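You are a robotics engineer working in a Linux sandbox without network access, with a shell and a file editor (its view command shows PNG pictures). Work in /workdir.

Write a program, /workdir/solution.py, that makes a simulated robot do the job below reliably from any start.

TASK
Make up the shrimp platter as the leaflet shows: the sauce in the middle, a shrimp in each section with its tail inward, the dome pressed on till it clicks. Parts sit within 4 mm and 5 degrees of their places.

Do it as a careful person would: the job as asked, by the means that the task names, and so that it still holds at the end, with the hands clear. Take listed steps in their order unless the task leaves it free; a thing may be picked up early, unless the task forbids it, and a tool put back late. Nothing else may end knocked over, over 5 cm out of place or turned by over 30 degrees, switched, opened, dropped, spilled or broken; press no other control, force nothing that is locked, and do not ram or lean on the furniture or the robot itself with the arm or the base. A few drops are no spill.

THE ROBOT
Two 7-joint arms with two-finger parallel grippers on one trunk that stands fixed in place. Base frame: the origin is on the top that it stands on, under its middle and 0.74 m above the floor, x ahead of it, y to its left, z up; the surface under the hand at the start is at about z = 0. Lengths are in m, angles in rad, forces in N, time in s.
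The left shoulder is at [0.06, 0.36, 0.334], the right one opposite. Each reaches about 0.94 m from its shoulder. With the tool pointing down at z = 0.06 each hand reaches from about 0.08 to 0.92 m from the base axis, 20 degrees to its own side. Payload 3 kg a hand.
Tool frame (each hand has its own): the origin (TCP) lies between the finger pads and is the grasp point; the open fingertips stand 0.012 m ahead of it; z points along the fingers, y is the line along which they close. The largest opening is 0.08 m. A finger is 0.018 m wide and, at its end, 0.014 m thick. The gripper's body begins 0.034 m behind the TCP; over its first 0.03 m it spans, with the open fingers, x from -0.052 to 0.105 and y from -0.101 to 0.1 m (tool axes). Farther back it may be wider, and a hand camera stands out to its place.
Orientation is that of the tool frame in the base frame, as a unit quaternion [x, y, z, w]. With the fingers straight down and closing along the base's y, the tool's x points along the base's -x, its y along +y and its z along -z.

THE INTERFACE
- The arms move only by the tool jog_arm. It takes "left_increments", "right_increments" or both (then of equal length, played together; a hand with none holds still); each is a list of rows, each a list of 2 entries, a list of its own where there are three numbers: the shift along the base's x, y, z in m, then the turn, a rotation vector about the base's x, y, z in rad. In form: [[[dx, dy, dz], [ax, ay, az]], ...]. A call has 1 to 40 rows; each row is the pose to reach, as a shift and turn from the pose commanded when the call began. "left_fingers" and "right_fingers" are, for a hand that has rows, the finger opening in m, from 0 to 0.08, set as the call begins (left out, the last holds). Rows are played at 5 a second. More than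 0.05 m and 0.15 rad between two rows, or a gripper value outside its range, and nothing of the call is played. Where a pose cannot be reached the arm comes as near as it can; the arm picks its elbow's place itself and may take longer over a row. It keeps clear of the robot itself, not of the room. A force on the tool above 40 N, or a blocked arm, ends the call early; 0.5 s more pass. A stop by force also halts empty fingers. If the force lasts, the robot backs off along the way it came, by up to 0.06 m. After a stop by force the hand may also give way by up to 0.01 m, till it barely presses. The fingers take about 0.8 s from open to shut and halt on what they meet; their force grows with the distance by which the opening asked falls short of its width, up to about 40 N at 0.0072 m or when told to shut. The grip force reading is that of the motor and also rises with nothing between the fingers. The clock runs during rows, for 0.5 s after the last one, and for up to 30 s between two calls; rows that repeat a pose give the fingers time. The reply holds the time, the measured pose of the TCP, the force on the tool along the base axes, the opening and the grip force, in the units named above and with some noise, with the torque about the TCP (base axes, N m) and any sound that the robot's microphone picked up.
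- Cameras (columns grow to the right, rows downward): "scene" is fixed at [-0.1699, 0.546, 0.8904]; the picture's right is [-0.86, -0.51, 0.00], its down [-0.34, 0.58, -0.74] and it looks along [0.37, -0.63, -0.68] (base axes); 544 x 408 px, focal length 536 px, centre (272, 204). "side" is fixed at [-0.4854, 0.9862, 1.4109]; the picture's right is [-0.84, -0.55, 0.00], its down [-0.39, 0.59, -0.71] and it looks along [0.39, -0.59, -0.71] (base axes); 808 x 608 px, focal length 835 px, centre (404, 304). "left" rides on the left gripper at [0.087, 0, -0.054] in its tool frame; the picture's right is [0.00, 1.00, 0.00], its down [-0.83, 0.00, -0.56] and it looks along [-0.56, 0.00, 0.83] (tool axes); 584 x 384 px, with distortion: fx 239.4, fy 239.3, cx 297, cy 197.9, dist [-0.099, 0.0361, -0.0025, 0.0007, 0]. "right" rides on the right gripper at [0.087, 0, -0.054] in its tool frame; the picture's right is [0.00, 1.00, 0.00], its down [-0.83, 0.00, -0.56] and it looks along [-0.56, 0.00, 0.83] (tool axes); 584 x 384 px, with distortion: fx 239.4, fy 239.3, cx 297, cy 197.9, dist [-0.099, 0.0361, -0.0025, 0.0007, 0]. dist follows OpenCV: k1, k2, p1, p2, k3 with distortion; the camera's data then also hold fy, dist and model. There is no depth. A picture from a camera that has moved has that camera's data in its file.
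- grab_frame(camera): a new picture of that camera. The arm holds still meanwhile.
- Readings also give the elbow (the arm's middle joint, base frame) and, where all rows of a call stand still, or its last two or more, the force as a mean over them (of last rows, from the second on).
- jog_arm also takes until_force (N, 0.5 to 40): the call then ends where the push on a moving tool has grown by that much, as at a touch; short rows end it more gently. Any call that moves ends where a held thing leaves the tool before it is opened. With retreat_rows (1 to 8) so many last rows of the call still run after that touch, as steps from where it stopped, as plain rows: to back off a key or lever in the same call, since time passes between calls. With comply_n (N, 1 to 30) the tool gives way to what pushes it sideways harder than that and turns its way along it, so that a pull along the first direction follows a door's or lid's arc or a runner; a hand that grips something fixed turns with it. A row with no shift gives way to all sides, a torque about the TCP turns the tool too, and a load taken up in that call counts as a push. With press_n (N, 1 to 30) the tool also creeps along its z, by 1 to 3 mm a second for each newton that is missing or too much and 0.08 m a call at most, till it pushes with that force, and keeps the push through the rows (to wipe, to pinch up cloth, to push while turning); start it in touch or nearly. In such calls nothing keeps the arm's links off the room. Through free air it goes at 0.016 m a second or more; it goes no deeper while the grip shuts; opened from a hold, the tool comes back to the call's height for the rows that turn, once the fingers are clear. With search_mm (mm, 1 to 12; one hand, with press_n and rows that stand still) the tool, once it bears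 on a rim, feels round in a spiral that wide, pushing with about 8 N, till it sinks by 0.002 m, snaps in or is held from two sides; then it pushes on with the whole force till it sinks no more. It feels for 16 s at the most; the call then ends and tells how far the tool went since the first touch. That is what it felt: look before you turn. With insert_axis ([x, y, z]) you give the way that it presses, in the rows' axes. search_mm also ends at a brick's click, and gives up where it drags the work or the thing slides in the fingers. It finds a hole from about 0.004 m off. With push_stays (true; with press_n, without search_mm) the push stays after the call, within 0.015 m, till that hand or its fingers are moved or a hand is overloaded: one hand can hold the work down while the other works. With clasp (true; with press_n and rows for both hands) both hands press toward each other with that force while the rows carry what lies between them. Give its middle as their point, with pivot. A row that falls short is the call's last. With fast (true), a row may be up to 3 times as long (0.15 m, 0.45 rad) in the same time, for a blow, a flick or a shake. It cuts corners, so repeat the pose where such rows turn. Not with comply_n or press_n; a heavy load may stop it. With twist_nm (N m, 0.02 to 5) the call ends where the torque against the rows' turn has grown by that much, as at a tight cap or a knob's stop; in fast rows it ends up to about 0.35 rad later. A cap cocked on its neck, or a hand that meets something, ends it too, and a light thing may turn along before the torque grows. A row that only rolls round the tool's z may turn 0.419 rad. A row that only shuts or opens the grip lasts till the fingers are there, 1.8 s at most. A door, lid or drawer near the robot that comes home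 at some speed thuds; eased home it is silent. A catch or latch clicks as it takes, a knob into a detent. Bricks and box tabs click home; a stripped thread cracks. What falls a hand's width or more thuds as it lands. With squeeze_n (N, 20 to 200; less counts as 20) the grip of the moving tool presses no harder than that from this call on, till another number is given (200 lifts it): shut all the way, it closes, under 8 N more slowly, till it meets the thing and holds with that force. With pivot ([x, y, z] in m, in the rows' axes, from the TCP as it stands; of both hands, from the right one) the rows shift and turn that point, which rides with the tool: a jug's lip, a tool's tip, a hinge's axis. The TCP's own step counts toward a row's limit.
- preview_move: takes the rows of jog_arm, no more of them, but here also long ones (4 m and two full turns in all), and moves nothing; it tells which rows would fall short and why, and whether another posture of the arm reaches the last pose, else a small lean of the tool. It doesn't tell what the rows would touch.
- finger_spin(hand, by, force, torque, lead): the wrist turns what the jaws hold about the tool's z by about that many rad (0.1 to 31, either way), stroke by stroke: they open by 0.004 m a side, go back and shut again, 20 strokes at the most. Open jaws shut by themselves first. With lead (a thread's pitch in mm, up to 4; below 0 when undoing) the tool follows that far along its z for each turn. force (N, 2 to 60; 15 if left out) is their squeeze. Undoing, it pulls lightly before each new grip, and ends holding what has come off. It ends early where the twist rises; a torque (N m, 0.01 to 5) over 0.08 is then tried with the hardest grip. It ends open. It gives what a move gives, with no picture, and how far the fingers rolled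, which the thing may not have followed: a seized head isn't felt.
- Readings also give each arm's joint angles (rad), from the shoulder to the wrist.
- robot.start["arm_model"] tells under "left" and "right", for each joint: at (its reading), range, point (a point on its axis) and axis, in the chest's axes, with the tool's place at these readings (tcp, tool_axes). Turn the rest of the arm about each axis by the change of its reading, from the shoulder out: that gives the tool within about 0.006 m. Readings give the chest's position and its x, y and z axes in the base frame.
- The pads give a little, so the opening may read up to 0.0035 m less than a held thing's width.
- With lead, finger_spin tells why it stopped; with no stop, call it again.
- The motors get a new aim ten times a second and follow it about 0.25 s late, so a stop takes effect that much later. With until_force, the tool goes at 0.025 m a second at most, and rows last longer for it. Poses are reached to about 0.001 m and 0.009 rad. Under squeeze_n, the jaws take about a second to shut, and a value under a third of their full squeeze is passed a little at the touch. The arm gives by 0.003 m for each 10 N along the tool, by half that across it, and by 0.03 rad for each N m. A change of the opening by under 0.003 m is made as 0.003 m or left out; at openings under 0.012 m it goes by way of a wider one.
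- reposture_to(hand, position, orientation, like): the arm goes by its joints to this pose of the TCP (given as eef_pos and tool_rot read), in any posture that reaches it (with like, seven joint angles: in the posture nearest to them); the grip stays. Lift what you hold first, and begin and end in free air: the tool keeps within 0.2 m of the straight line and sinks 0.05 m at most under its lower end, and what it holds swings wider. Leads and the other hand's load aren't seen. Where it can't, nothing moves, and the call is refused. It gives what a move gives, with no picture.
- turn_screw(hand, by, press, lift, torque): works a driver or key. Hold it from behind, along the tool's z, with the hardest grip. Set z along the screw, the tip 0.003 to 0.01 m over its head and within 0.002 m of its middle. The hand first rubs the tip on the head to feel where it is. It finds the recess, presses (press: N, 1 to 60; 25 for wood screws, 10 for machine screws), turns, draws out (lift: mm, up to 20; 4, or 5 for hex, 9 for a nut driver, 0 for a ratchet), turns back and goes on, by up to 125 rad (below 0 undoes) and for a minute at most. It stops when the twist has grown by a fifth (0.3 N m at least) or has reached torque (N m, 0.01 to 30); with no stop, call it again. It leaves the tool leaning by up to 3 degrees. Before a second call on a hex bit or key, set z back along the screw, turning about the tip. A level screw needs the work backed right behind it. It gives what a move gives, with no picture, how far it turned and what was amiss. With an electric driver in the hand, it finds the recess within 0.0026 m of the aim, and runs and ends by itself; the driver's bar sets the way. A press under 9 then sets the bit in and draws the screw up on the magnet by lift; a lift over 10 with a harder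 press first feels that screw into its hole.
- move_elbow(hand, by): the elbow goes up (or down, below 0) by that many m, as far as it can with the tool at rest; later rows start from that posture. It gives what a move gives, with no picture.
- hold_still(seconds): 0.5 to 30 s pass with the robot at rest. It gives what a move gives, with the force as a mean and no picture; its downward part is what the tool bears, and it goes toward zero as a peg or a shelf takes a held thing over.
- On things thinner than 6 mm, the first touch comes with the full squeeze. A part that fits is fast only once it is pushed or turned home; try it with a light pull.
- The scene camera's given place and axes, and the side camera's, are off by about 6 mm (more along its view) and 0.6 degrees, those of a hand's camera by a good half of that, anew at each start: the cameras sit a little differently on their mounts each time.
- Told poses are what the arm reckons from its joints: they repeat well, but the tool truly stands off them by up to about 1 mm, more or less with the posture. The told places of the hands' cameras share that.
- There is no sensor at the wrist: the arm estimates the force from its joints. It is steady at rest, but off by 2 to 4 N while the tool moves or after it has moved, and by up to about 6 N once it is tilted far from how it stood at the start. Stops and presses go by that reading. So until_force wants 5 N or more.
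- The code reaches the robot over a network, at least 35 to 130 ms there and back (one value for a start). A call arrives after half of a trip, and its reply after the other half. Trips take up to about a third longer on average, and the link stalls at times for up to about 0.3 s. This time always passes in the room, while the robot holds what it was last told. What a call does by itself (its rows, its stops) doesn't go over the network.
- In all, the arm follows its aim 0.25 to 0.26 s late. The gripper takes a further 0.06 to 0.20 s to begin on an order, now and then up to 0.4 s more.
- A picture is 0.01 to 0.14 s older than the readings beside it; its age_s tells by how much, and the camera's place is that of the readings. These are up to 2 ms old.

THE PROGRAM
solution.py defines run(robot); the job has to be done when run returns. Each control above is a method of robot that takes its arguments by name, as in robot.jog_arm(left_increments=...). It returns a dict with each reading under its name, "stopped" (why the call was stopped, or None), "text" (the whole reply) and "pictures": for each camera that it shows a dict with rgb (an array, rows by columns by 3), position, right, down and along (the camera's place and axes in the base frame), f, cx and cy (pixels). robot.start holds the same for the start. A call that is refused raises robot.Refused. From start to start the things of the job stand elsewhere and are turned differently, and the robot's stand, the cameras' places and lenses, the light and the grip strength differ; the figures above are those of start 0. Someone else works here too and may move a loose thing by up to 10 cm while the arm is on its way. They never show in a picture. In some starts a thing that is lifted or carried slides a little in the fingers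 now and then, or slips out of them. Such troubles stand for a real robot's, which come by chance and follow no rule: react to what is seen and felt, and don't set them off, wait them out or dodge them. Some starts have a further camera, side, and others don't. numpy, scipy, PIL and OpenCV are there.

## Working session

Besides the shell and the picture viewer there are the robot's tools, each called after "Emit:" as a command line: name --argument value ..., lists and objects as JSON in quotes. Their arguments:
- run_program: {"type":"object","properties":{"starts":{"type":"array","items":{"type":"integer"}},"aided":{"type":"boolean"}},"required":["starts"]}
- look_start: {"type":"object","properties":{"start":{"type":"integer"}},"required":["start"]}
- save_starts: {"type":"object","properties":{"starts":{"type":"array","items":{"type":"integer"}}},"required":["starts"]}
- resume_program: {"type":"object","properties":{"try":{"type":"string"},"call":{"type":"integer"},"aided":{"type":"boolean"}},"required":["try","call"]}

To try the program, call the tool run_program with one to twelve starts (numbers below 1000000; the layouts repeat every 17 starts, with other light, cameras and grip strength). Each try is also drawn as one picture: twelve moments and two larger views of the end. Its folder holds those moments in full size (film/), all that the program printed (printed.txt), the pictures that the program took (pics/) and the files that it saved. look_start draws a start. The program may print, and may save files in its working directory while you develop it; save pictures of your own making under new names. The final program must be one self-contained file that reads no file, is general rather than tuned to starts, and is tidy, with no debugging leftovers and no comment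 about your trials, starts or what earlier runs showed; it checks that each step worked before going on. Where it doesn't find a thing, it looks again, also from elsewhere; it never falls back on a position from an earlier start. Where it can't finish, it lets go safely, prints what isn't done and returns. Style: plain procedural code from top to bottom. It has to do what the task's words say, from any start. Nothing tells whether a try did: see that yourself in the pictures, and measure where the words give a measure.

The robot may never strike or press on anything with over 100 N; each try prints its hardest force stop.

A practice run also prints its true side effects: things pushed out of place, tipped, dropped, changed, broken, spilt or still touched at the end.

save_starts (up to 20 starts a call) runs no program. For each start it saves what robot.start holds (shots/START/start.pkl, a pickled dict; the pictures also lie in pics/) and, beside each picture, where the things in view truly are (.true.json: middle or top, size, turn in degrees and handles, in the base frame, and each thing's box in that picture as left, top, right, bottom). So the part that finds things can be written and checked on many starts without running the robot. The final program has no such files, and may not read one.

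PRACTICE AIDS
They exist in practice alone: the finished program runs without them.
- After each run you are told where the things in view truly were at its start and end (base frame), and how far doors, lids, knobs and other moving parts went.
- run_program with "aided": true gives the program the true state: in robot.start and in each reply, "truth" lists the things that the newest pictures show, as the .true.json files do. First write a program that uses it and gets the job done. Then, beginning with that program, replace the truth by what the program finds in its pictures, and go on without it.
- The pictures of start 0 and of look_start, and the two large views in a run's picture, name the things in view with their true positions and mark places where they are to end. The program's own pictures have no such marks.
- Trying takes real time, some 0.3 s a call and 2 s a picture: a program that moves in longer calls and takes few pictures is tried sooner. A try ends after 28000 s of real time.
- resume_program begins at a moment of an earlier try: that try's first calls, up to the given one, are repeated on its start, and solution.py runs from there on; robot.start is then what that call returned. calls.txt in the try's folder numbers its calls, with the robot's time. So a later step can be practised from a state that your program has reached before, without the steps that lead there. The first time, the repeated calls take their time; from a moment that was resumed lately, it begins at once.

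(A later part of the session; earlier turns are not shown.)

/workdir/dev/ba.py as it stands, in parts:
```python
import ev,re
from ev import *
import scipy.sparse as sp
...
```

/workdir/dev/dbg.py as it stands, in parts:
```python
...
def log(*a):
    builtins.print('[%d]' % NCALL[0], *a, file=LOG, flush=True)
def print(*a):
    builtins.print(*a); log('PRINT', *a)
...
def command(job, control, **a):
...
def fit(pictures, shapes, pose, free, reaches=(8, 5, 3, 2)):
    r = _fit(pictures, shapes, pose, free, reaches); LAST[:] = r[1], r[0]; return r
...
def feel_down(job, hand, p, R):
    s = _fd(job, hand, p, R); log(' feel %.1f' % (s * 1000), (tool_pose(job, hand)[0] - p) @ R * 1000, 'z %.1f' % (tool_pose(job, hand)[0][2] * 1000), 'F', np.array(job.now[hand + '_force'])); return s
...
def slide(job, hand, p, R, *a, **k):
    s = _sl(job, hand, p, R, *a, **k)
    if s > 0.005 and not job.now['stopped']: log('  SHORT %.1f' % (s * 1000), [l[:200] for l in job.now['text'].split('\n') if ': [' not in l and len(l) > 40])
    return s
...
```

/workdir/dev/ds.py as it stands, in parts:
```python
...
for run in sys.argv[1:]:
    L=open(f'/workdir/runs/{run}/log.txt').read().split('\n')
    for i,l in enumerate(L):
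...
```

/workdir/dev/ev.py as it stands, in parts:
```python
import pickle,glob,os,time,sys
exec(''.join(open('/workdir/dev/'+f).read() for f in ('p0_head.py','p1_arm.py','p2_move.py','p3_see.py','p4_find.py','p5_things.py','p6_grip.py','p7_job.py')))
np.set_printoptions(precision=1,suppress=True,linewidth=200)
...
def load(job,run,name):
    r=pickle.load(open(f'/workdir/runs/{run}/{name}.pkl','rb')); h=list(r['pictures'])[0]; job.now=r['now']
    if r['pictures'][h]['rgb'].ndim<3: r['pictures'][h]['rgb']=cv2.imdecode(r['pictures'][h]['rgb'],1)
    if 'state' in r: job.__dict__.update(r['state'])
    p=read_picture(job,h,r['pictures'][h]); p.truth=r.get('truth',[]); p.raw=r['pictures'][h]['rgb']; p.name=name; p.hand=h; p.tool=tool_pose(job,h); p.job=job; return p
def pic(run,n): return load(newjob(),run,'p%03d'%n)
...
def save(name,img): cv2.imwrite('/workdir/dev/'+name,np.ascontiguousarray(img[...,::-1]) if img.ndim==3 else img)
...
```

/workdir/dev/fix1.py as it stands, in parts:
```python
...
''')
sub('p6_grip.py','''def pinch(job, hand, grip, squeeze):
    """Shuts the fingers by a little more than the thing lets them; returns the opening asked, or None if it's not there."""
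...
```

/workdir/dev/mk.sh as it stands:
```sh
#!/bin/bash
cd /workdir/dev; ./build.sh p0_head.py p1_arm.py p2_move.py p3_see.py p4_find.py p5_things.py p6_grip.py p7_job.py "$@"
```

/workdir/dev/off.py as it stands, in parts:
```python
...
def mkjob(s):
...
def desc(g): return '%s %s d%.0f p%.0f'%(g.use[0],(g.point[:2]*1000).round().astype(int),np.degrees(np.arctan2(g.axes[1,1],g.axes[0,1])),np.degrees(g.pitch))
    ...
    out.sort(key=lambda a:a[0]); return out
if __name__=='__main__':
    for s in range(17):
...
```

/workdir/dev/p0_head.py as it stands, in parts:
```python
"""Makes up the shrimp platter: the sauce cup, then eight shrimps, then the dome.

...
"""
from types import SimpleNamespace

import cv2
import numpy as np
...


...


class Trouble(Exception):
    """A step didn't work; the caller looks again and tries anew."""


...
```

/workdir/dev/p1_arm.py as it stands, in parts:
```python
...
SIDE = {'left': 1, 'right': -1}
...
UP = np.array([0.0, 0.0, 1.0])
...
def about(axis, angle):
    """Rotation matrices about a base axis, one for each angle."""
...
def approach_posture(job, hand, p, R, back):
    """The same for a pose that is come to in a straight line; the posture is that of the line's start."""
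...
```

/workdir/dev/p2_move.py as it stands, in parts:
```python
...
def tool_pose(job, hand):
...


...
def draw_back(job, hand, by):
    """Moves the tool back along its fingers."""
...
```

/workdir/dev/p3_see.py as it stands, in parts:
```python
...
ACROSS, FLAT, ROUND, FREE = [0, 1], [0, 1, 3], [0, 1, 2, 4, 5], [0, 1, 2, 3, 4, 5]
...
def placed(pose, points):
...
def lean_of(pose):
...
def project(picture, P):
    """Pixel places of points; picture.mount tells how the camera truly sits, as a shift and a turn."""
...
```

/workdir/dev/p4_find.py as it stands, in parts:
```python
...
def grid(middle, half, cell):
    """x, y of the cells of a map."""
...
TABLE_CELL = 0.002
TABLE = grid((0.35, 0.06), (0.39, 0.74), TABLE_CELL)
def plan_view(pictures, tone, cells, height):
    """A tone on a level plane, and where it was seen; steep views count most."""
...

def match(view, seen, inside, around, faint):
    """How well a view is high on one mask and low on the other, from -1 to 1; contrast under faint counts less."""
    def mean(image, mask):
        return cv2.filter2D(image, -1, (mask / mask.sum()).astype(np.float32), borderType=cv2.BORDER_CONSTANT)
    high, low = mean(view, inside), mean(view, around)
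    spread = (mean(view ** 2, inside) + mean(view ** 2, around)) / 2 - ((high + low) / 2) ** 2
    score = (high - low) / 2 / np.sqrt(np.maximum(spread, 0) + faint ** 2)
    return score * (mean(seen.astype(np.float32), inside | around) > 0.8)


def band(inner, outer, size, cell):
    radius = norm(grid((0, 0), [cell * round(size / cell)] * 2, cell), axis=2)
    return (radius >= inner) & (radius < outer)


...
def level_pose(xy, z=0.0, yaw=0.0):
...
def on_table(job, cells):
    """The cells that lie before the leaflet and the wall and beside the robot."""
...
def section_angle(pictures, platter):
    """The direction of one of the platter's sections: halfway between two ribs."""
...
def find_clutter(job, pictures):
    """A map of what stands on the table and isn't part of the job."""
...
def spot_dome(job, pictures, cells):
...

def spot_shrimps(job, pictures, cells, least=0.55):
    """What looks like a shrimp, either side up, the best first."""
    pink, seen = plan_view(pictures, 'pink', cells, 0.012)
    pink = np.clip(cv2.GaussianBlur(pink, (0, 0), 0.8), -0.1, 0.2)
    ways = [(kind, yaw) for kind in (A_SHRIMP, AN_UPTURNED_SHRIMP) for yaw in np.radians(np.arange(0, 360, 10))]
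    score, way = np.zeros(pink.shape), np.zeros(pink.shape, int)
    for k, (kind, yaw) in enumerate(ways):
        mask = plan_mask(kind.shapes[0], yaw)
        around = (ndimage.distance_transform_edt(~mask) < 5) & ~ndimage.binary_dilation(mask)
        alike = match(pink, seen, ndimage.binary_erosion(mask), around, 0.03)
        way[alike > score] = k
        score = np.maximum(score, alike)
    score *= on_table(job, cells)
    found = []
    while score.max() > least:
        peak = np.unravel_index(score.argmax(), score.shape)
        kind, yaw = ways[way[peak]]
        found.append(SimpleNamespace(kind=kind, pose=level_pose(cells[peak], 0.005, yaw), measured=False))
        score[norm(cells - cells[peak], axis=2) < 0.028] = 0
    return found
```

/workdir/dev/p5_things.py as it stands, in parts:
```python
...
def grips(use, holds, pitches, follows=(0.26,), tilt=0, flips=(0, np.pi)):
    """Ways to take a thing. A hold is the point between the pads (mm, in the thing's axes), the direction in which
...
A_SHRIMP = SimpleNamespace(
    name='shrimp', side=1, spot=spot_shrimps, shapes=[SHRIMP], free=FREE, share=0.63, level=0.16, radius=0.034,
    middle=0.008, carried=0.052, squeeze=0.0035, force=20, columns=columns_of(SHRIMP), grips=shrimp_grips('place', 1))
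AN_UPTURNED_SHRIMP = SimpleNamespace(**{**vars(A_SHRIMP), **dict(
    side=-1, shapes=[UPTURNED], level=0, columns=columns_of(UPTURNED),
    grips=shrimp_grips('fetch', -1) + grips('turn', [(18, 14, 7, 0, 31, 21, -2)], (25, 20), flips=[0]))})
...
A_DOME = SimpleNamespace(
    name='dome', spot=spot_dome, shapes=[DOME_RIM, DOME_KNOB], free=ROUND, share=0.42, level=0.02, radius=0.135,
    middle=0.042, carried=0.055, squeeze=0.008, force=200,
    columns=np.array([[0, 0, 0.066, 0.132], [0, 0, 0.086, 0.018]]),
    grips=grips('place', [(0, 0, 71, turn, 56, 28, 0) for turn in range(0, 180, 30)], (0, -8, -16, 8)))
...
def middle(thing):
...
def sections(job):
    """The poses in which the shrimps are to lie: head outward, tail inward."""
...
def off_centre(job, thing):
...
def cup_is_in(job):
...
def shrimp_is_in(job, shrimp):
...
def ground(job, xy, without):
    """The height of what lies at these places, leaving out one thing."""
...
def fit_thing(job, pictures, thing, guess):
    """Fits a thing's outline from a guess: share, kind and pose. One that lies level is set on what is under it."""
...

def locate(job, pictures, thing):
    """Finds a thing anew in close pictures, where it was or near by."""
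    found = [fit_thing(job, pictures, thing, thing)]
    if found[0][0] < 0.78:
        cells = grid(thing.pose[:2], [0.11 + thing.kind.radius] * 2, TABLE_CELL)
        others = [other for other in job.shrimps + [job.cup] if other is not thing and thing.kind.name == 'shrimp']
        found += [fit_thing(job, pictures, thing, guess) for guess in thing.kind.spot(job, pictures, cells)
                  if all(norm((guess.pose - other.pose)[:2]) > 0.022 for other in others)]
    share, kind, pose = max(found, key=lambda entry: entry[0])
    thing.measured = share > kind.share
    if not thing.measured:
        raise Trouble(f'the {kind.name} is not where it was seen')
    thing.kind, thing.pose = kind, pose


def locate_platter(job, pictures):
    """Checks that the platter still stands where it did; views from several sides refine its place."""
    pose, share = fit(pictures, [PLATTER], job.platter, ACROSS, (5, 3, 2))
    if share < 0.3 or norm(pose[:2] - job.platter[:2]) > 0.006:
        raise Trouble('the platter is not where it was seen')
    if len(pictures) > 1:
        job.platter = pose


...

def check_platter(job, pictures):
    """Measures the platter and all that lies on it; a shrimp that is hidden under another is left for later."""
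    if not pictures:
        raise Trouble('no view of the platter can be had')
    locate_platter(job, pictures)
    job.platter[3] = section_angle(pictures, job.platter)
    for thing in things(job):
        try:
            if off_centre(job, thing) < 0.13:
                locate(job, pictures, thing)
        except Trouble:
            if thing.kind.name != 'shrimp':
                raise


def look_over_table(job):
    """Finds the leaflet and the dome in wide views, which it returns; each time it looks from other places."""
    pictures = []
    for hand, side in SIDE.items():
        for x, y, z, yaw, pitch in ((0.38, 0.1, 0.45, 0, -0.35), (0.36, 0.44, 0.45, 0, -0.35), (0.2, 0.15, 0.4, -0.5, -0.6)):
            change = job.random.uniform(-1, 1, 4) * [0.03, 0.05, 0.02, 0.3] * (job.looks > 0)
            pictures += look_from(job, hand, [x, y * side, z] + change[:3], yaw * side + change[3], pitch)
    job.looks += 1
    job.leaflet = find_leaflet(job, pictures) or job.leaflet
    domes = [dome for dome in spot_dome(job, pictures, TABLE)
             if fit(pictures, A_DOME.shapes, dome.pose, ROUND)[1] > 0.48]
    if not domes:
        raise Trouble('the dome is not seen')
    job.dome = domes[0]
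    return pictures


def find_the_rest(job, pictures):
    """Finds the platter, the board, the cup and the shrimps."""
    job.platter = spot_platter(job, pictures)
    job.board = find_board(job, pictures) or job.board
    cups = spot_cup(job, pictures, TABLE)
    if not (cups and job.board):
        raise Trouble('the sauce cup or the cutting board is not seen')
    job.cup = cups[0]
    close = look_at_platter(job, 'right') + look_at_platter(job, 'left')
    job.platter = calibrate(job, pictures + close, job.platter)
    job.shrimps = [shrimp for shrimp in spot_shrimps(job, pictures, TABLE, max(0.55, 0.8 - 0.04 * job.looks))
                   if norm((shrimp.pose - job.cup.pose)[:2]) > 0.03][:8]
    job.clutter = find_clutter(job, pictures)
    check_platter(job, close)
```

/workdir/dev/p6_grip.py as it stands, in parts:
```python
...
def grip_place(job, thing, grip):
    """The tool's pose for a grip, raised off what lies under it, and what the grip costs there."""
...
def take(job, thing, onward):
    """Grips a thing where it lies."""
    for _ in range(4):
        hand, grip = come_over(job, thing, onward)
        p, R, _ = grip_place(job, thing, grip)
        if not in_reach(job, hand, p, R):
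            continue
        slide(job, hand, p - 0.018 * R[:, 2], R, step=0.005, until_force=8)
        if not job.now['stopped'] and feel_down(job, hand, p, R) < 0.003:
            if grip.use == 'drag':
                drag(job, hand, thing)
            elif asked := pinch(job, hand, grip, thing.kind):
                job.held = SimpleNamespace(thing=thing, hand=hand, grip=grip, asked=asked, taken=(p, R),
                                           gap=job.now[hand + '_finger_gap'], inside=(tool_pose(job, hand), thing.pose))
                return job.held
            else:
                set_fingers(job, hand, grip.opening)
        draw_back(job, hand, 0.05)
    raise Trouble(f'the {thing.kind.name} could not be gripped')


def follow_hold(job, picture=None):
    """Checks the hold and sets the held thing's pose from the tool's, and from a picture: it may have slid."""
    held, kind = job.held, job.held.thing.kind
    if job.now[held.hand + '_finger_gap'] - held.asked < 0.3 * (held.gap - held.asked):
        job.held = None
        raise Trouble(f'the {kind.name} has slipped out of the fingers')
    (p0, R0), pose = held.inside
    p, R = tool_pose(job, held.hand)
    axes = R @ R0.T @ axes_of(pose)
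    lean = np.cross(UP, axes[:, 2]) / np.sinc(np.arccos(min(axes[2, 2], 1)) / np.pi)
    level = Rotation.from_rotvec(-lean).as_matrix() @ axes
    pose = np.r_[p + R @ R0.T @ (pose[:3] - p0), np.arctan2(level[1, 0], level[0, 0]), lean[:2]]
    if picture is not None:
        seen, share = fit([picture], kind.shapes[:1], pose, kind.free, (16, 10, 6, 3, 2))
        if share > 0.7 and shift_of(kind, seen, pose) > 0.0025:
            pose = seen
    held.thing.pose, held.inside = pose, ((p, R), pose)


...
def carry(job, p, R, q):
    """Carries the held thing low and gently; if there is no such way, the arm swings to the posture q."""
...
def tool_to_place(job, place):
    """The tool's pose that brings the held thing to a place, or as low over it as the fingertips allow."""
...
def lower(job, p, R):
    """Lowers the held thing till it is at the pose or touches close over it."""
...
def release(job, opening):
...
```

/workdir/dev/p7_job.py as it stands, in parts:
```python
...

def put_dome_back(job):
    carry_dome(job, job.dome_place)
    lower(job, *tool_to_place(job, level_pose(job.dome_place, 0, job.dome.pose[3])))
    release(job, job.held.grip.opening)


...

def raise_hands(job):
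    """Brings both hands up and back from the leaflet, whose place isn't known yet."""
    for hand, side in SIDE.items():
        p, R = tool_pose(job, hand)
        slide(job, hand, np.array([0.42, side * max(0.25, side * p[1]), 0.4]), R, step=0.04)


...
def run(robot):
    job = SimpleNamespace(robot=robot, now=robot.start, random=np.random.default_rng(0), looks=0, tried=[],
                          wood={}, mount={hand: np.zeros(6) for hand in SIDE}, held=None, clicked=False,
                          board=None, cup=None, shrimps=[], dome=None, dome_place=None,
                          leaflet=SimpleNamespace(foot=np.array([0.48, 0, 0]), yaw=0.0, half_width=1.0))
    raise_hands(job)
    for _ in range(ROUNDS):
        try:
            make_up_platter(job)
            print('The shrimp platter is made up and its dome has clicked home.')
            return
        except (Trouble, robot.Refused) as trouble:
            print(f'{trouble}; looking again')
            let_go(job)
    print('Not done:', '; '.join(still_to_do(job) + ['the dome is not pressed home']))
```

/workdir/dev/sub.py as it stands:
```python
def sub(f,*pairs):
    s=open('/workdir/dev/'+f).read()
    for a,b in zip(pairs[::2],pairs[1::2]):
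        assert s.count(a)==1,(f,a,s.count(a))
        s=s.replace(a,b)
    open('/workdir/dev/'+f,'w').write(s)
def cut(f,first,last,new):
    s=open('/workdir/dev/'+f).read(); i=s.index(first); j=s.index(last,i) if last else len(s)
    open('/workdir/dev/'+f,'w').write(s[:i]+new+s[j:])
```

```bash
cd /workdir/dev && cat > fix2.py <<'EOF'
from sub import *
cut('p4_find.py','def match(','def band(','''def match(view, seen, inside, around, faint, enough=0.8):
    """How well a view is high on one mask and low on the other, from -1 to 1; contrast under faint counts less."""
    def moments(mask):
        weight, first, second = (cv2.filter2D(seen * view ** power, -1, np.float32(mask / mask.sum()),
                                              borderType=cv2.BORDER_CONSTANT) for power in range(3))
        return weight, first / (weight + 1e-4), second / (weight + 1e-4)
    (seen_inside, high, high_square), (seen_around, low, low_square) = moments(inside), moments(around)
    spread = (high_square + low_square) / 2 - ((high + low) / 2) ** 2
    score = (high - low) / 2 / np.sqrt(np.maximum(spread, 0) + faint ** 2)
    return score * (np.minimum(seen_inside, seen_around) > enough)


''')
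sub('p4_find.py',"alike = match(pink, seen, ndimage.binary_erosion(mask), around, 0.03)","alike = match(pink, seen, ndimage.binary_erosion(mask), around, 0.03, 0.45)")
cut('p5_things.py','def locate(job','def locate_platter','''def without_shrimps(job, pictures, but=None):
    """The pictures with the shrimps that are already measured masked out, as they hide the edges of one they touch."""
    masked = []
    for picture in pictures:
        free = np.ones_like(picture.free)
        for shrimp in job.shrimps:
            if shrimp.measured and shrimp is not but:
                rings = project(picture, placed(shrimp.pose, shrimp.kind.shapes[0].rings)).round().astype(np.int32)
                for pair in zip(rings, rings[1:]):
                    cv2.fillConvexPoly(free, cv2.convexHull(np.concatenate(pair)), 0)
        masked.append(SimpleNamespace(**{**vars(picture), 'free': picture.free * cv2.erode(free, np.ones((3, 3)))}))
    return masked


def locate(job, pictures, thing):
    """Finds a thing anew in close pictures, where it was or near by."""
    if thing.kind.name == 'shrimp':
        pictures = without_shrimps(job, pictures, thing)
    found = [fit_thing(job, pictures, thing, thing)]
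    if found[0][0] < 0.78:
        cells = grid(thing.pose[:2], [0.11 + thing.kind.radius] * 2, TABLE_CELL)
        others = [other for other in job.shrimps + [job.cup] if other is not thing and thing.kind.name == 'shrimp']
        found += [fit_thing(job, pictures, thing, guess) for guess in thing.kind.spot(job, pictures, cells)
                  if all(norm((guess.pose - other.pose)[:2]) > 0.022 for other in others)]
    share, kind, pose = max(found, key=lambda entry: entry[0])
    thing.measured = share > kind.share
    if not thing.measured:
        raise Trouble(f'the {kind.name} is not where it was seen')
    thing.kind, thing.pose = kind, pose


''')
cut('p5_things.py','def check_platter','def look_over_table','''def check_platter(job, pictures):
    """Measures the platter and all that lies on it; the second search is for shrimps that lie over or under others."""
    if not pictures:
        raise Trouble('no view of the platter can be had')
    locate_platter(job, pictures)
    job.platter[3] = section_angle(pictures, job.platter)
    if off_centre(job, job.cup) < 0.13:
        locate(job, pictures, job.cup)
    elsewhere, job.shrimps = [shrimp for shrimp in job.shrimps if off_centre(job, shrimp) > 0.12], []
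    cells = grid(job.platter[:2], (0.18, 0.18), TABLE_CELL)
    for least in (0.8, 0.5):
        for shrimp in spot_shrimps(job, without_shrimps(job, pictures), cells, least):
            if 0.02 < off_centre(job, shrimp) < 0.14:
                share, _, shrimp.pose = fit_thing(job, without_shrimps(job, pictures), shrimp, shrimp)
                shrimp.measured = share > shrimp.kind.share
                job.shrimps += [shrimp] * int(shrimp.measured)
    job.shrimps += [shrimp for shrimp in elsewhere
                    if all(norm((shrimp.pose - other.pose)[:2]) > 0.015 for other in job.shrimps)]
    del job.shrimps[8:]


''')
sub('p5_things.py','''    job.shrimps = [shrimp for shrimp in spot_shrimps(job, pictures, TABLE, max(0.55, 0.8 - 0.04 * job.looks))
                   if norm((shrimp.pose - job.cup.pose)[:2]) > 0.03][:8]
    job.clutter = find_clutter(job, pictures)
    check_platter(job, close)
''','''    job.shrimps = [shrimp for shrimp in spot_shrimps(job, pictures, TABLE, max(0.55, 0.8 - 0.04 * job.looks))
                   if norm((shrimp.pose - job.cup.pose)[:2]) > 0.03]
    check_platter(job, close)
    job.clutter = find_clutter(job, pictures)
''')
EOF
python fix2.py && cat > sv.py <<'EOF'
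# replay the surveys of runs offline
from ev import *
import re
def surveys(run):
    L=open(f'/workdir/runs/{run}/log.txt').read().split('\n')
    for i,l in enumerate(L):
        m=re.search(r'platter pic \[([\d, ]+)\]',l)
        if m and 'survey' in L[i-1]: yield eval('['+m.group(1)+']')
def replay(run,ns,looks):
    job=pic(run,ns[-1]+0).job; job.looks=looks; job.shrimps=[]; job.held=None
    W=[load(job,run,'p%03d'%k) for k in range(max(0,ns[0]-6),ns[0])]; C=[load(job,run,'p%03d'%k) for k in ns]
    for p in W+C: p.mount=job.mount[p.hand]
    T={}
    for p in W+C:
        for o in p.truth: T[tuple(np.round(o['centre'],3))]=o
    job.dome=(spot_dome(job,W,TABLE)or[SimpleNamespace(kind=A_DOME,pose=level_pose([0,1]))])[0]
    if norm(job.dome.pose[:2]-job.platter[:2])<0.1: job.dome.pose[:2]=0,1
    global look_at_platter
    look_at_platter=lambda job,hand:[p for p in C if p.hand==hand]
    t=time.time(); find_the_rest(job,W); t=time.time()-t
    S=[o for o in T.values() if 'cooked' in o['name']]; out=[]
    for s in job.shrimps:
        o=min(S,key=lambda o:norm(middle(s)-o['centre'])); e=norm((middle(s)-o['centre'])[:2])*1000
        bad=e>(2.5 if s.measured else 9) or (s.kind is A_SHRIMP)!=(o['tilt']<90)
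        out.append(('M' if s.measured else 's')+('%.0f'%e)+('u'*(s.kind is not A_SHRIMP))+('!!'*int(bad)))
    print(run,ns[0],len(job.shrimps),'of',len(S),' '.join(out),'t%.0f'%t,flush=True)
    return job,W,C
if __name__=='__main__':
    for run in sys.argv[1:]:
        for k,ns in enumerate(surveys(run)):
            try: replay(run,ns,k+1)
            except Trouble as e: print(run,ns[0],e)
EOF
(python sv.py 033_start10 033_start5 033_start8 033_start11 027_start9 > a.txt &  python sv.py 027_start3 027_start12 027_start2 027_start7 022_start4 022_start1 > b.txt; wait); cat a.txt b.txt
```

```text
Traceback (most recent call last):
  File "<string>", line 307, in turn_joints
  File "<string>", line 206, in command
AttributeError: 'types.SimpleNamespace' object has no attribute 'robot'

During handling of the above exception, another exception occurred:

Traceback (most recent call last):
  File "/workdir/dev/sv.py", line 31, in <module>
    try: replay(run,ns,k+1)
         ~~~~~~^^^^^^^^^^^^
  File "/workdir/dev/sv.py", line 20, in replay
    t=time.time(); find_the_rest(job,W); t=time.time()-t
                   ~~~~~~~~~~~~~^^^^^^^
  File "<string>", line 961, in find_the_rest
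  File "<string>", line 911, in look_at_platter
  File "<string>", line 446, in look_from
  File "<string>", line 344, in travel
  File "<string>", line 340, in make_room
  File "<string>", line 328, in swing
  File "<string>", line 320, in turn_joints
  File "<string>", line 309, in turn_joints
AttributeError: 'types.SimpleNamespace' object has no attribute 'robot'
Traceback (most recent call last):
  File "<string>", line 307, in turn_joints
  File "<string>", line 206, in command
AttributeError: 'types.SimpleNamespace' object has no attribute 'robot'

During handling of the above exception, another exception occurred:

Traceback (most recent call last):
  File "/workdir/dev/sv.py", line 31, in <module>
    try: replay(run,ns,k+1)
         ~~~~~~^^^^^^^^^^^^
  File "/workdir/dev/sv.py", line 20, in replay
    t=time.time(); find_the_rest(job,W); t=time.time()-t
                   ~~~~~~~~~~~~~^^^^^^^
  File "<string>", line 961, in find_the_rest
  File "<string>", line 911, in look_at_platter
  File "<string>", line 446, in look_from
  File "<string>", line 344, in travel
  File "<string>", line 340, in make_room
  File "<string>", line 328, in swing
  File "<string>", line 320, in turn_joints
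  File "<string>", line 309, in turn_joints
AttributeError: 'types.SimpleNamespace' object has no attribute 'robot'
```

```bash
cd /workdir/dev && python - <<'EOF'
from sub import *
sub('sv.py','''    global look_at_platter
    look_at_platter=lambda''','''    import ev
    ev.look_at_platter=lambda''')
EOF
export OMP_NUM_THREADS=1 OPENBLAS_NUM_THREADS=1; (python sv.py 033_start10 033_start5 033_start8 033_start11 027_start9 > a.txt 2>&1 &  python sv.py 027_start3 027_start12 027_start2 027_start7 022_start4 022_start1 > b.txt 2>&1; wait); cat a.txt b.txt | tail -40
```

```text
033_start10 6 8 of 8 s0 s0 s1 s2 s1 s4 s2 s3 t6
033_start10 49 8 of 8 M1 M1 M1 M1 M0 M1 s1 s2 t9
033_start10 75 8 of 8 M1 M0 M1 M1 M1 M1 M0 M1 t10
033_start10 87 8 of 8 M1 M0 M1 M1 M1 M1 M1 M0 t10
033_start10 103 8 of 8 M1 M0 M1 M1 M1 M0 M0 M1 t9
033_start5 6 8 of 8 s0 s1 s1 s2 s0 s1 s3 s1 t7
033_start8 6 8 of 8 s1 s2 s1 s1 s2 s3 s2 s1 t8
033_start11 6 8 of 8 s0 s1 s0 s1 s2 s1 s2 s2 t7
027_start9 6 8 of 8 s1 s2 s2 s3 s1 s2 s2 s4 t7
027_start9 30 8 of 8 M1 s2 s2 s4 s1 s448u!! s1 s1u!! t8
027_start9 41 8 of 8 M1 s2 s4 s3 s1 s1 s3u!! s4u t7
027_start9 66 8 of 8 M1 M0 s2 s4 s2 s1 s1 s4u t8
027_start9 157 8 of 8 M2 M1 M1 M1 M1 M1 M0 s2u t9
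027_start3 6 8 of 8 s1 s1 s1 s1 s1 s2 s1 s4 t6
027_start3 47 8 of 8 M1 M1 M1 M2 M0 M0 s1 s4 t8
027_start3 59 8 of 8 M1 M1 M1 M2 M0 M0 s1 s3 t8
027_start12 6 8 of 8 s1 s1 s2 s4 s1 s3 s3 s2 t7
027_start12 49 8 of 8 M1 M1 M1 M2 M1 s4 s1 s2 t8
027_start2 6 8 of 8 s1 s0 s1 s1 s0 s2 s1 s2 t6
027_start2 41 8 of 8 M0 M1 M0 M1 s0 s2 s1 s2 t8
027_start7 6 8 of 8 s2 s1 s1 s1 s4 s2 s1 s2 t7
027_start7 78 8 of 8 M1 M1 M1 M0 M0 M1 M1 M1 t10
027_start7 92 8 of 8 M1 M1 M1 M0 M0 M1 M1 M0 t9
022_start4 6 8 of 8 s1 s1 s1 s2 s1 s4 s2 s3 t7
022_start4 59 8 of 8 M1 M1 M0 M1 M1 M1 M1 s3 t9
022_start1 6 8 of 8 s2 s2 s3 s3 s1 s1 s3 s1 t7
022_start1 65 8 of 8 M1 M1 M2 M2 M2 M1 s3 s3 t9
```

```bash
cd /workdir/dev && cat > t.py <<'EOF'
import sv
from ev import *
job,W,C=sv.replay('027_start9',list(range(30,35)),2)
for s in job.shrimps: print(s.pose[:2]*1000, s.kind.side)
print([ (p.hand,p.position) for p in W]); print(job.leaflet)
for o in {tuple(o['centre']):o for p in W for o in p.truth if 'cooked' in o['name']}.values(): print(o['centre'],o['tilt'])
pink,seen=plan_view(W,'pink',TABLE,0.012); rgb=np.dstack([plan_view([SimpleNamespace(**{**vars(p),'c':p.rgb[...,k].copy()}) for p in W],'c',TABLE,0.012)[0] for k in range(3)])
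im=(rgb*(0.4+0.6*(seen&on_table(job,TABLE)))[...,None]).astype(np.uint8).copy()
for s in job.shrimps: cv2.circle(im,tuple(((s.pose[:2]-TABLE[0,0])/0.002)[::-1].astype(int).tolist()),20,(0,255,0),1)
save('m1.png',cv2.resize(im[::-1,::-1],None,fx=1.5,fy=1.5))
EOF
python t.py
```

```text
027_start9 30 8 of 8 M1 s2 s2 s4 s1 s448u!! s1 s1u!! t7
[453.6 284. ] 1
[124.   0.] 1
[ 478. -106.] 1
[ 470. -228.] 1
[198.  68.] 1
[ 570. -668.] -1
[502. 104.] 1
[498.  -4.] -1
[('left', array([0.4, 0.1, 0.4])), ('left', array([0.4, 0.4, 0.5])), ('left', array([0.2, 0.1, 0.4])), ('right', array([ 0.4, -0.1,  0.5])), ('right', array([ 0.4, -0.4,  0.4])), ('right', array([ 0.2, -0.1,  0.4]))]
namespace(foot=array([ 0.5, -0.1,  0. ]), yaw=np.float64(0.0), half_width=0.215)
[0.197, 0.067, 0.012] 13
[0.474, -0.23, 0.008] 0
[0.497, -0.005, 0.016] 0
[0.454, 0.283, 0.015] 0
[0.502, 0.103, 0.015] 19
[0.319, -0.158, 0.009] 156
[0.124, -0.002, 0.008] 0
[0.477, -0.108, 0.016] 0
```

View /workdir/dev/m1.png

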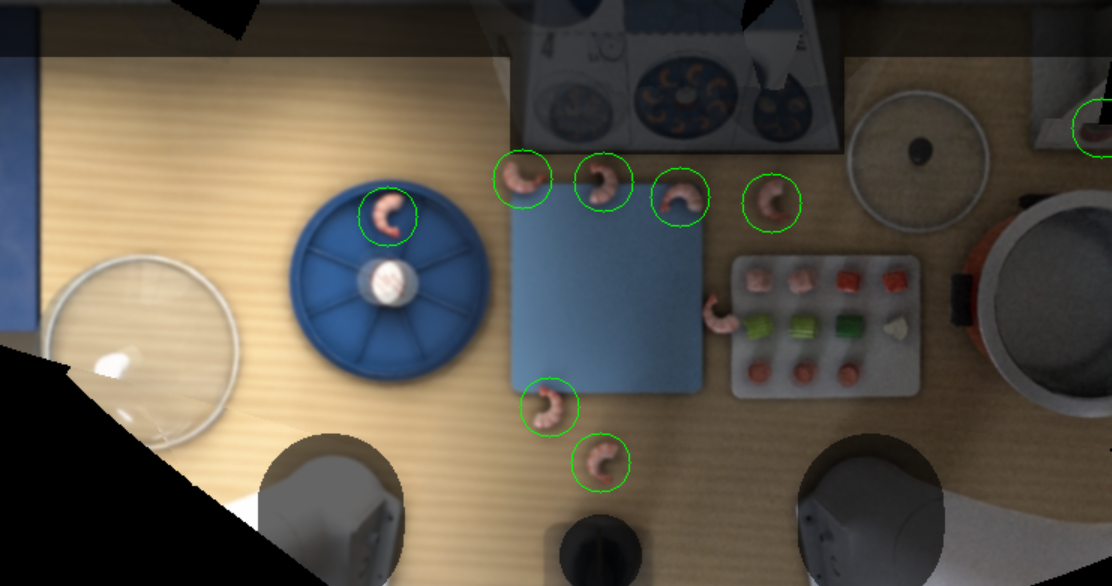

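```bash
cd /workdir/dev && python - <<'EOF'
from sub import *
sub('p4_find.py','def spot_shrimps(job, pictures, cells, least=0.55):','def spot_shrimps(job, pictures, cells, least=0.55, enough=0.45):','around, 0.03, 0.45)','around, 0.03, enough)',
 "found.append(SimpleNamespace(kind=kind, pose=level_pose(cells[peak], 0.005, yaw), measured=False))","found.append(SimpleNamespace(kind=kind, pose=level_pose(cells[peak], 0.005, yaw), measured=False, score=score.max()))")
EOF
cat > t.py <<'EOF'
import sv
from ev import *
for run in sys.argv[1:]:
  for ns in sv.surveys(run):
    job=pic(run,ns[-1]).job
    W=[load(job,run,'p%03d'%k) for k in range(max(0,ns[0]-6),ns[0])]; load(job,run,'p%03d'%ns[-1])
    for p in W: p.mount=job.mount[p.hand]
    S=list({tuple(o['centre']):o for p in W for o in p.truth if 'cooked' in o['name']}.values()); tr=[];fa=[]
    for s in spot_shrimps(job,W,TABLE,0.45,0.8):
        if norm(s.pose[:2]-job.platter[:2])<0.13: continue
        o=min(S,key=lambda o:norm(middle(s)-o['centre'])); e=norm((middle(s)-o['centre'])[:2])*1000
        po,sh=fit(W,s.kind.shapes,s.pose,FREE,(4,3,2))
        if e<15: tr.append((s.score,sh))
        else: fa.append('%.2f/%.2f@%d,%d'%(s.score,sh,*(s.pose[:2]*100)))
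    print(run,ns[0],len(tr),'of',sum(norm(np.array(o['centre'][:2])-job.platter[:2])>0.13 for o in S),'true',' '.join('%.2f/%.2f'%t for t in sorted(tr,key=sum)[:2]),'| false',' '.join(fa[:4]),flush=True)
EOF
export OMP_NUM_THREADS=1 OPENBLAS_NUM_THREADS=1; (python t.py 033_start10 033_start5 033_start8 033_start11 027_start9 > a.txt 2>&1 &  python t.py 027_start3 027_start12 027_start2 027_start7 022_start4 022_start1 022_start7 > b.txt 2>&1; wait); cat a.txt b.txt | tail -40
```

```text
033_start10 6 8 of 8 true 0.88/0.62 0.90/0.65 | false 0.66/0.22@15,63 0.63/0.42@37,-54 0.62/0.40@46,-11 0.62/0.29@36,-60
033_start10 49 2 of 2 true 0.91/0.91 0.91/0.97 | false 0.64/0.20@19,57 0.62/0.34@36,-47 0.62/0.48@37,-60 0.61/0.26@24,-54
033_start10 75 0 of 0 true  | false 0.61/0.38@25,-53 0.61/0.36@36,-41 0.61/0.44@36,-59 0.61/0.40@37,-46
033_start10 87 0 of 0 true  | false 0.63/0.44@37,-59 0.62/0.32@36,-46 0.62/0.33@24,-54 0.61/0.41@36,-53
033_start10 103 0 of 0 true  | false 0.70/0.24@18,58 0.62/0.45@24,-41 0.61/0.41@37,-59 0.61/0.42@36,-47
033_start5 6 8 of 8 true 0.88/0.55 0.90/0.58 | false 0.63/0.29@43,-10 0.62/0.48@37,-48 0.62/0.36@36,-40 0.61/0.25@35,-35
033_start8 6 8 of 8 true 0.86/0.62 0.91/0.62 | false 0.71/0.65@56,-65 0.64/0.45@44,7 0.63/0.38@37,-33 0.63/0.33@37,-39
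033_start11 6 8 of 8 true 0.88/0.64 0.85/0.71 | false 0.67/0.31@36,-33 0.66/0.46@57,-65 0.64/0.29@24,-34 0.64/0.32@36,-28
027_start9 6 8 of 8 true 0.88/0.46 0.87/0.60 | false 0.69/0.37@37,-33 0.68/0.45@57,-65 0.66/0.22@26,-9 0.66/0.26@24,-33
027_start9 30 7 of 7 true 0.87/0.56 0.86/0.83 | false 0.67/0.19@26,66 0.64/0.40@37,-33 0.64/0.46@24,-33 0.64/0.33@56,-65
027_start9 41 7 of 7 true 0.87/0.63 0.86/0.84 | false 0.73/0.41@57,-65 0.67/0.35@25,63 0.65/0.43@36,-33 0.65/0.22@23,-33
027_start9 66 6 of 6 true 0.85/0.79 0.87/0.91 | false 0.74/0.29@57,-65 0.70/0.42@37,-33 0.69/0.20@65,-65 0.65/0.40@36,-39
027_start9 157 1 of 1 true 0.96/0.94 | false 0.66/0.28@57,-65 0.65/0.40@37,-33 0.65/0.45@24,-33 0.65/0.39@36,-39
027_start3 6 8 of 8 true 0.90/0.54 0.89/0.62 | false 0.73/0.27@20,-7 0.66/0.16@15,64 0.64/0.21@19,-36 0.63/0.20@35,52
027_start3 47 2 of 2 true 0.88/0.96 0.90/0.98 | false 0.65/0.29@19,-36 0.65/0.28@15,60 0.62/0.36@32,-36 0.62/0.35@31,-42
027_start3 59 2 of 2 true 0.89/0.92 0.88/0.96 | false 0.66/0.26@18,-35 0.63/0.21@17,60 0.61/0.17@35,52 0.61/0.35@30,-35
027_start12 6 8 of 8 true 0.87/0.70 0.91/0.73 | false 0.73/0.17@16,62 0.63/0.43@37,-60 0.62/0.34@46,-5 0.61/0.46@37,-54
027_start12 49 3 of 3 true 0.84/0.85 0.91/0.95 | false 0.70/0.26@17,66 0.62/0.38@36,-47 0.62/0.40@37,-60 0.61/0.38@36,-53
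027_start2 6 8 of 8 true 0.84/0.41 0.84/0.50 | false 0.70/0.18@18,-36 0.68/0.31@38,-19 0.67/0.14@16,63 0.63/0.20@18,-42
027_start2 41 4 of 4 true 0.86/0.88 0.87/0.87 | false 0.64/0.51@18,67 0.63/0.49@19,-36 0.62/0.41@31,-54 0.62/0.44@32,-48
027_start7 6 8 of 8 true 0.93/0.50 0.82/0.62 | false 0.66/0.14@15,63 0.62/0.25@18,-36 0.61/0.31@18,-47 0.61/0.29@32,-36
027_start7 78 0 of 0 true  | false 0.71/0.24@15,65 0.61/0.40@32,-36 0.61/0.38@18,-35 0.61/0.46@31,-48
027_start7 92 0 of 0 true  | false 0.67/0.33@18,65 0.62/0.26@18,-35 0.62/0.38@31,-42 0.62/0.46@32,-48
022_start4 6 8 of 8 true 0.96/0.58 0.91/0.64 | false 0.71/0.30@43,-20 0.64/0.43@37,-53 0.63/0.37@24,-53 0.62/0.35@36,-47
022_start4 59 1 of 1 true 0.92/0.96 | false 0.66/0.37@24,-54 0.65/0.41@36,-53 0.64/0.42@37,-60 0.64/0.41@36,-47
022_start1 6 8 of 8 true 0.87/0.56 0.84/0.60 | false 0.65/0.24@24,-31 0.63/0.35@37,-43 0.63/0.29@45,-2 0.63/0.35@37,-31
022_start1 65 2 of 2 true 0.83/0.79 0.87/0.85 | false 0.67/0.39@37,-31 0.65/0.35@24,-37 0.65/0.33@23,-31 0.64/0.41@37,-43
022_start7 6 8 of 8 true 0.82/0.60 0.93/0.50 | false 0.65/0.16@15,63 0.62/0.22@18,-36 0.61/0.34@19,-49 0.61/0.40@30,-54
022_start7 32 6 of 6 true 0.83/0.91 0.91/0.94 | false 0.70/0.38@17,66 0.63/0.41@19,-36 0.62/0.39@32,-36 0.61/0.34@31,-42
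022_start7 63 2 of 2 true 0.91/0.96 0.91/0.97 | false 0.64/0.28@16,64 0.63/0.28@19,-36 0.61/0.39@32,-36 0.61/0.42@18,-47
022_start7 88 1 of 1 true 0.91/0.97 | false 0.70/0.38@14,66 0.64/0.40@18,-35 0.62/0.42@30,-41 0.61/0.31@31,-36
022_start7 116 1 of 1 true 0.92/0.98 | false 0.69/0.22@15,66 0.66/0.34@18,-35 0.62/0.46@32,-41 0.61/0.44@32,-48
```

```bash
cd /workdir/dev && python - <<'EOF'
from sub import *
sub('p4_find.py',"found.append(SimpleNamespace(kind=kind, pose=level_pose(cells[peak], 0.005, yaw), measured=False, score=score.max()))",
"""found.append(SimpleNamespace(kind=kind, pose=level_pose(cells[peak], 0.005, yaw), score=score[peak],
                                     measured=False))""")
sub('p5_things.py','''    job.shrimps = [shrimp for shrimp in spot_shrimps(job, pictures, TABLE, max(0.55, 0.8 - 0.04 * job.looks))
                   if norm((shrimp.pose - job.cup.pose)[:2]) > 0.03]
''','''    spots = spot_shrimps(job, pictures, TABLE, 0.6, 0.8)
    for spot in spots:
        spot.score += fit(pictures, spot.kind.shapes, spot.pose, FREE, (4, 3, 2))[1]
    job.shrimps = sorted((spot for spot in spots if spot.score > 1.3), key=lambda spot: -spot.score)
''')
sub('p6_grip.py','''    held, kind = job.held, job.held.thing.kind
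    if job.now[held.hand + '_finger_gap'] - held.asked < 0.3 * (held.gap - held.asked):
        job.held = None
        raise''','''    held, kind = job.held, job.held.thing.kind
    if not held.slipped and job.now[held.hand + '_finger_gap'] - held.asked < 0.3 * (held.gap - held.asked):
        held.slipped = True
        raise''',
'''                job.held = SimpleNamespace(thing=thing, hand=hand, grip=grip, asked=asked, taken=(p, R),
                                           gap=job.now[hand + '_finger_gap'], inside=(tool_pose(job, hand), thing.pose))
''','''                job.held = SimpleNamespace(
                    thing=thing, hand=hand, grip=grip, asked=asked, gap=job.now[hand + '_finger_gap'], slipped=False,
                    taken=(p, R), inside=(tool_pose(job, hand), thing.pose))
''')
EOF
grep -n "def let_go" -A26 p7_job.py | head -5; cat > stray.py <<'EOF'
# synthetic strays on a filled platter: how many can be gripped?
from off import *
from scipy.optimize import linprog
def surface(job,xy,without):
    sh=job.shrimps; job.shrimps=[]; h=ground(job,xy,without); job.shrimps=sh
    for s in sh:
        if s is without: continue
        P=placed(s.pose,DENSE[s.kind.side]); d=cdist(xy,P[:,:2]); h=np.maximum(h,np.where(d<0.0015,P[:,2],0).max(1))
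    return h
DENSE={k.side:np.concatenate([k.shapes[0].rings[:-1]*(1-t)+k.shapes[0].rings[1:]*t for t in (0,.25,.5,.75)]).reshape(-1,3) for k in (A_SHRIMP,AN_UPTURNED_SHRIMP)}
def settle(job,s):
    P=DENSE[s.kind.side]@about('z',s.pose[3]).T; h=surface(job,P[:,:2]+s.pose[:2],s); com=about('z',s.pose[3])@[0.006,0.003*s.kind.side,0]
    r=linprog([1,com[0],com[1]],A_ub=-np.c_[np.ones(len(P)),P[:,:2]],b_ub=P[:,2]-h,bounds=[(None,None)]*3).x
    s.pose[2]=r[0]; s.pose[4:]=np.arctan(r[2]),-np.arctan(r[1])
def cases(n,seed=0,mode='near'):
    rng=np.random.default_rng(seed)
    while n:
        job=mkjob(int(rng.integers(17))); S=sections(job); k=rng.integers(8)
        job.shrimps=[SimpleNamespace(kind=A_SHRIMP,pose=S[j].copy(),measured=True) for j in range(8) if j!=k and rng.random()<0.8]
        if mode=='near': pose=level_pose(S[k][:2]+rng.normal(0,0.012,2),0,S[k][3]+rng.normal(0,0.6))
        else: pose=level_pose(job.platter[:2]+rng.uniform(-0.11,0.11,2),0,rng.uniform(-3.14,3.14))
        s=SimpleNamespace(kind=A_SHRIMP if rng.random()<0.65 else AN_UPTURNED_SHRIMP,pose=pose,measured=True); job.shrimps.append(s); settle(job,s)
        if lean_of(s.pose)<0.6 and s.pose[2]<0.024 and 0.05<off_centre(job,s)<0.115: n-=1; yield job,s
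if __name__=='__main__':
  for mode in ('near','any'):
    res=[]
    for job,s in cases(60,1,mode):
        c=sorted([(grip_place(job,s,g)[2],i) for i,g in enumerate(s.kind.grips) if g.use!='drag']); best=np.inf; g=None
        for cost,i in c:
            if cost>=best: break
            p,R,_=grip_place(job,s,s.kind.grips[i])
            for h in SIDE:
                e=approach_posture(job,h,p,R,-0.07*R[:,2])[0]
                if cost+e<best: best=cost+e; g=s.kind.grips[i]
        res.append(best)
        if best>20 and len(sys.argv)>1: print('%.1f'%best,'r%.0f z%.0f lean %.0f side %d'%(off_centre(job,s)*1000,s.pose[2]*1000,np.degrees(lean_of(s.pose)),s.kind.side),g and desc(g))
    res=np.array(res); print(mode,'<5',(res<5).mean().round(2),'<20',(res<20).mean().round(2),'<inf',(res<np.inf).mean().round(2))
EOF
time python stray.py v
```

```text
229:def let_go(job):
230-    """Puts back what a hand still holds, and lifts both hands."""
231-    held = job.held
232-    if held is not None:
233-        p, R = held.taken
29.6 r87 z9 lean 20 side -1 f [18 11] d165 p-12
25.7 r81 z5 lean 13 side -1 f [-4 -7] d-95 p8
31.1 r86 z9 lean 10 side 1 f [ 2 -6] d-30 p-12
28.9 r87 z8 lean 1 side 1 f [ 2 -6] d150 p0
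near <5 0.73 <20 0.93 <inf 1.0
24.0 r77 z14 lean 5 side 1 p [-4  7] d95 p0
25.5 r96 z15 lean 8 side -1 f [-4 -7] d85 p0
any <5 0.78 <20 0.97 <inf 1.0
real	0m47.554s
user	0m46.180s
sys	0m1.318s
```

```bash
cd /workdir/dev && python - <<'EOF'
from sub import *
sub('p6_grip.py','''def follow_hold(job''','''def has_slipped(job):
    held = job.held
    return job.now[held.hand + '_finger_gap'] - held.asked < 0.3 * (held.gap - held.asked)


def follow_hold(job''','''    if not held.slipped and job.now[held.hand + '_finger_gap'] - held.asked < 0.3 * (held.gap - held.asked):
        held.slipped = True
''','''    if has_slipped(job) and not held.given_up:
''','slipped=False,','given_up=False,')
cut('p7_job.py','def let_go','def raise_hands','''def put_back(job):
    """Brings the held cup or shrimp back to where it was taken; one that dangles is let go a little higher."""
    held = job.held
    p, R = tool_pose(job, held.hand)
    slide(job, held.hand, p + max(0.07 - p[2], 0.002) * UP, R, step=0.008)
    p, R = held.taken
    carry(job, p - 0.07 * R[:, 2], R, approach_posture(job, held.hand, p, R, -0.07 * R[:, 2])[1])
    feel_down(job, held.hand, p - 0.025 * held.given_up * R[:, 2], R)


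def let_go(job):
    """Puts back what a hand holds, and lifts both hands. A shrimp that has slipped may still hang on a finger."""
    held = job.held
    if held is not None:
        command(job, 'hold_still', seconds=0.5)
        held.given_up = has_slipped(job)
        try:
            if held.thing.kind.name == 'shrimp' or not held.given_up:
                (put_dome_back if held.thing is job.dome else put_back)(job)
        except (Trouble, job.robot.Refused):
            p, R = tool_pose(job, held.hand)
            if not has_slipped(job):
                feel_down(job, held.hand, np.r_[p[:2], 0.02], R)
        release(job, held.grip.opening)
    for hand in SIDE:
        height = tool_pose(job, hand)[0][2]
        if height < 0.14:
            draw_back(job, hand, 0.15 - height)


def still_to_do(job):
    """The steps that aren't done, as far as is known."""
    steps = []
    if job.platter is None or job.cup is None or not cup_is_in(job):
        steps.append('the sauce cup is not in the middle')
    placed_right = sum(shrimp_is_in(job, shrimp) for shrimp in job.shrimps)
    if placed_right < 8:
        steps.append(f'{8 - placed_right} of the sections lack a shrimp that lies right')
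    return steps + ['the dome is not pressed home']


''')
sub('p7_job.py',"""'; '.join(still_to_do(job) + ['the dome is not pressed home']))""","'; '.join(still_to_do(job)))",
"board=None, cup=None,","platter=None, board=None, cup=None,",
'''    lower(job, *tool_to_place(job, level_pose(job.dome_place, 0, job.dome.pose[3])))
    release(job, job.held.grip.opening)
''','''    lower(job, *tool_to_place(job, level_pose(job.dome_place, 0, job.dome.pose[3])))
''','''            put_dome_back(job)
            raise Trouble('the dome lay askew')''','''            raise Trouble('the dome lies askew')''')
EOF
./mk.sh dbg.py; grep -n "def make_up_platter" -A18 p7_job.py
```

```text
276:def make_up_platter(job):
277-    """Does what is left of the job, as the table looks now."""
278-    pictures = look_over_table(job)
279-    if job.dome_place is not None and off_centre(job, job.dome) < 0.26:
280-        take_dome(job, job.dome_place)
281-        if not dome_sits(job, 0.022):
282-            raise Trouble('the dome lies askew')
283-    else:
284-        find_the_rest(job, pictures)
285-        put_cup(job)
286-        put_shrimps(job)
287-        set_dome_on(job)
288-    press_dome(job)
289-
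290-
291-def run(robot):
292-    job = SimpleNamespace(robot=robot, now=robot.start, random=np.random.default_rng(0), looks=0, tried=[],
293-                          wood={}, mount={hand: np.zeros(6) for hand in SIDE}, held=None, clicked=False,
294-                          platter=None, board=None, cup=None, shrimps=[], dome=None, dome_place=None,
```

Emit:
resume_program --try "033_start10" --call 391 --aided true

```text
start 10: the program ran to its end; ended at 1189 s after 373 calls; force stops 0; side effects: none; picture: runs/034_start10/film.png
truly, at the start (base frame, m): blue shrimp platter middle [0.368, 0.08, 0.012], turned -90.0 degrees; cocktail sauce cup middle [0.466, -0.125, 0.026], turned -30.0 degrees; cooked shrimp middle [0.495, -0.216, 0.016], turned 66.0 degrees; cooked shrimp middle [0.268, -0.208, 0.016], turned 20.0 degrees; cooked shrimp middle [0.257, -0.344, 0.015], turned 19.0 degrees; cooked shrimp middle [0.095, -0.163, 0.008], turned -53.0 degrees; cooked shrimp middle [0.358, -0.208, 0.016], turned 10.0 degrees; cooked shrimp middle [0.389, -0.325, 0.016], turned -143.0 degrees; cooked shrimp middle [0.174, -0.085, 0.008], turned -87.0 degrees; cooked shrimp middle [0.476, -0.314, 0.016], turned 164.0 degrees; clear platter dome middle [0.421, 0.39, 0.042], turned 9.0 degrees; shrimp platter leaflet middle [0.642, -0.315, 0.133], turned -90.0 degrees; chicken piece middle [0.367, -0.41, 0.02], turned -97.0 degrees; chicken piece middle [0.367, -0.471, 0.02], turned -71.0 degrees; blue cutting board middle [0.358, -0.21, 0.004], turned -90.0 degrees; celery piece middle [0.306, -0.41, 0.017], turned -75.0 degrees
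truly, at the end (base frame, m): blue shrimp platter middle [0.368, 0.08, 0.012], turned -90.0 degrees; cocktail sauce cup middle [0.369, 0.079, 0.025], turned -120.0 degrees; cooked shrimp middle [0.366, 0.166, 0.015], turned 89.0 degrees; cooked shrimp middle [0.454, 0.081, 0.015], turned 1.0 degrees; cooked shrimp middle [0.42, 0.114, 0.019], turned -144.0 degrees; cooked shrimp middle [0.282, 0.076, 0.015], turned -179.0 degrees; cooked shrimp middle [0.431, 0.02, 0.015], turned -44.0 degrees; cooked shrimp middle [0.427, 0.143, 0.015], turned 43.0 degrees; cooked shrimp middle [0.309, 0.016, 0.015], turned -133.0 degrees; cooked shrimp middle [0.37, -0.007, 0.015], turned -90.0 degrees; clear platter dome middle [0.421, 0.39, 0.042], turned 9.0 degrees; blue cutting board middle [0.358, -0.21, 0.004], turned -90.0 degrees
truly, parts that move: third window sash turns from 0 (shut) to 80 (open) degrees: 0 at the start, 0 to 0 on the way, 0 at the end
the shrimp has slipped out of the fingers; looking again
no hand can get at the shrimp; looking again
only 7 shrimps are seen; looking again
no hand can get at the shrimp; looking again
only 7 shrimps are seen; looking again
Not done: 1 of the sections lack a shrimp that lies right; the dome is not pressed home
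VERDICT  cup 1.4 z25 0.7/-1/0 1.2/1/0 30.1/171/14 2.1/1/0 0.3/1/0 0.9/-2/0 1.6/2/0 0.3/0/0 dome 314.5 z42
calls 373 pics 78 time 1189 cpu 103
```

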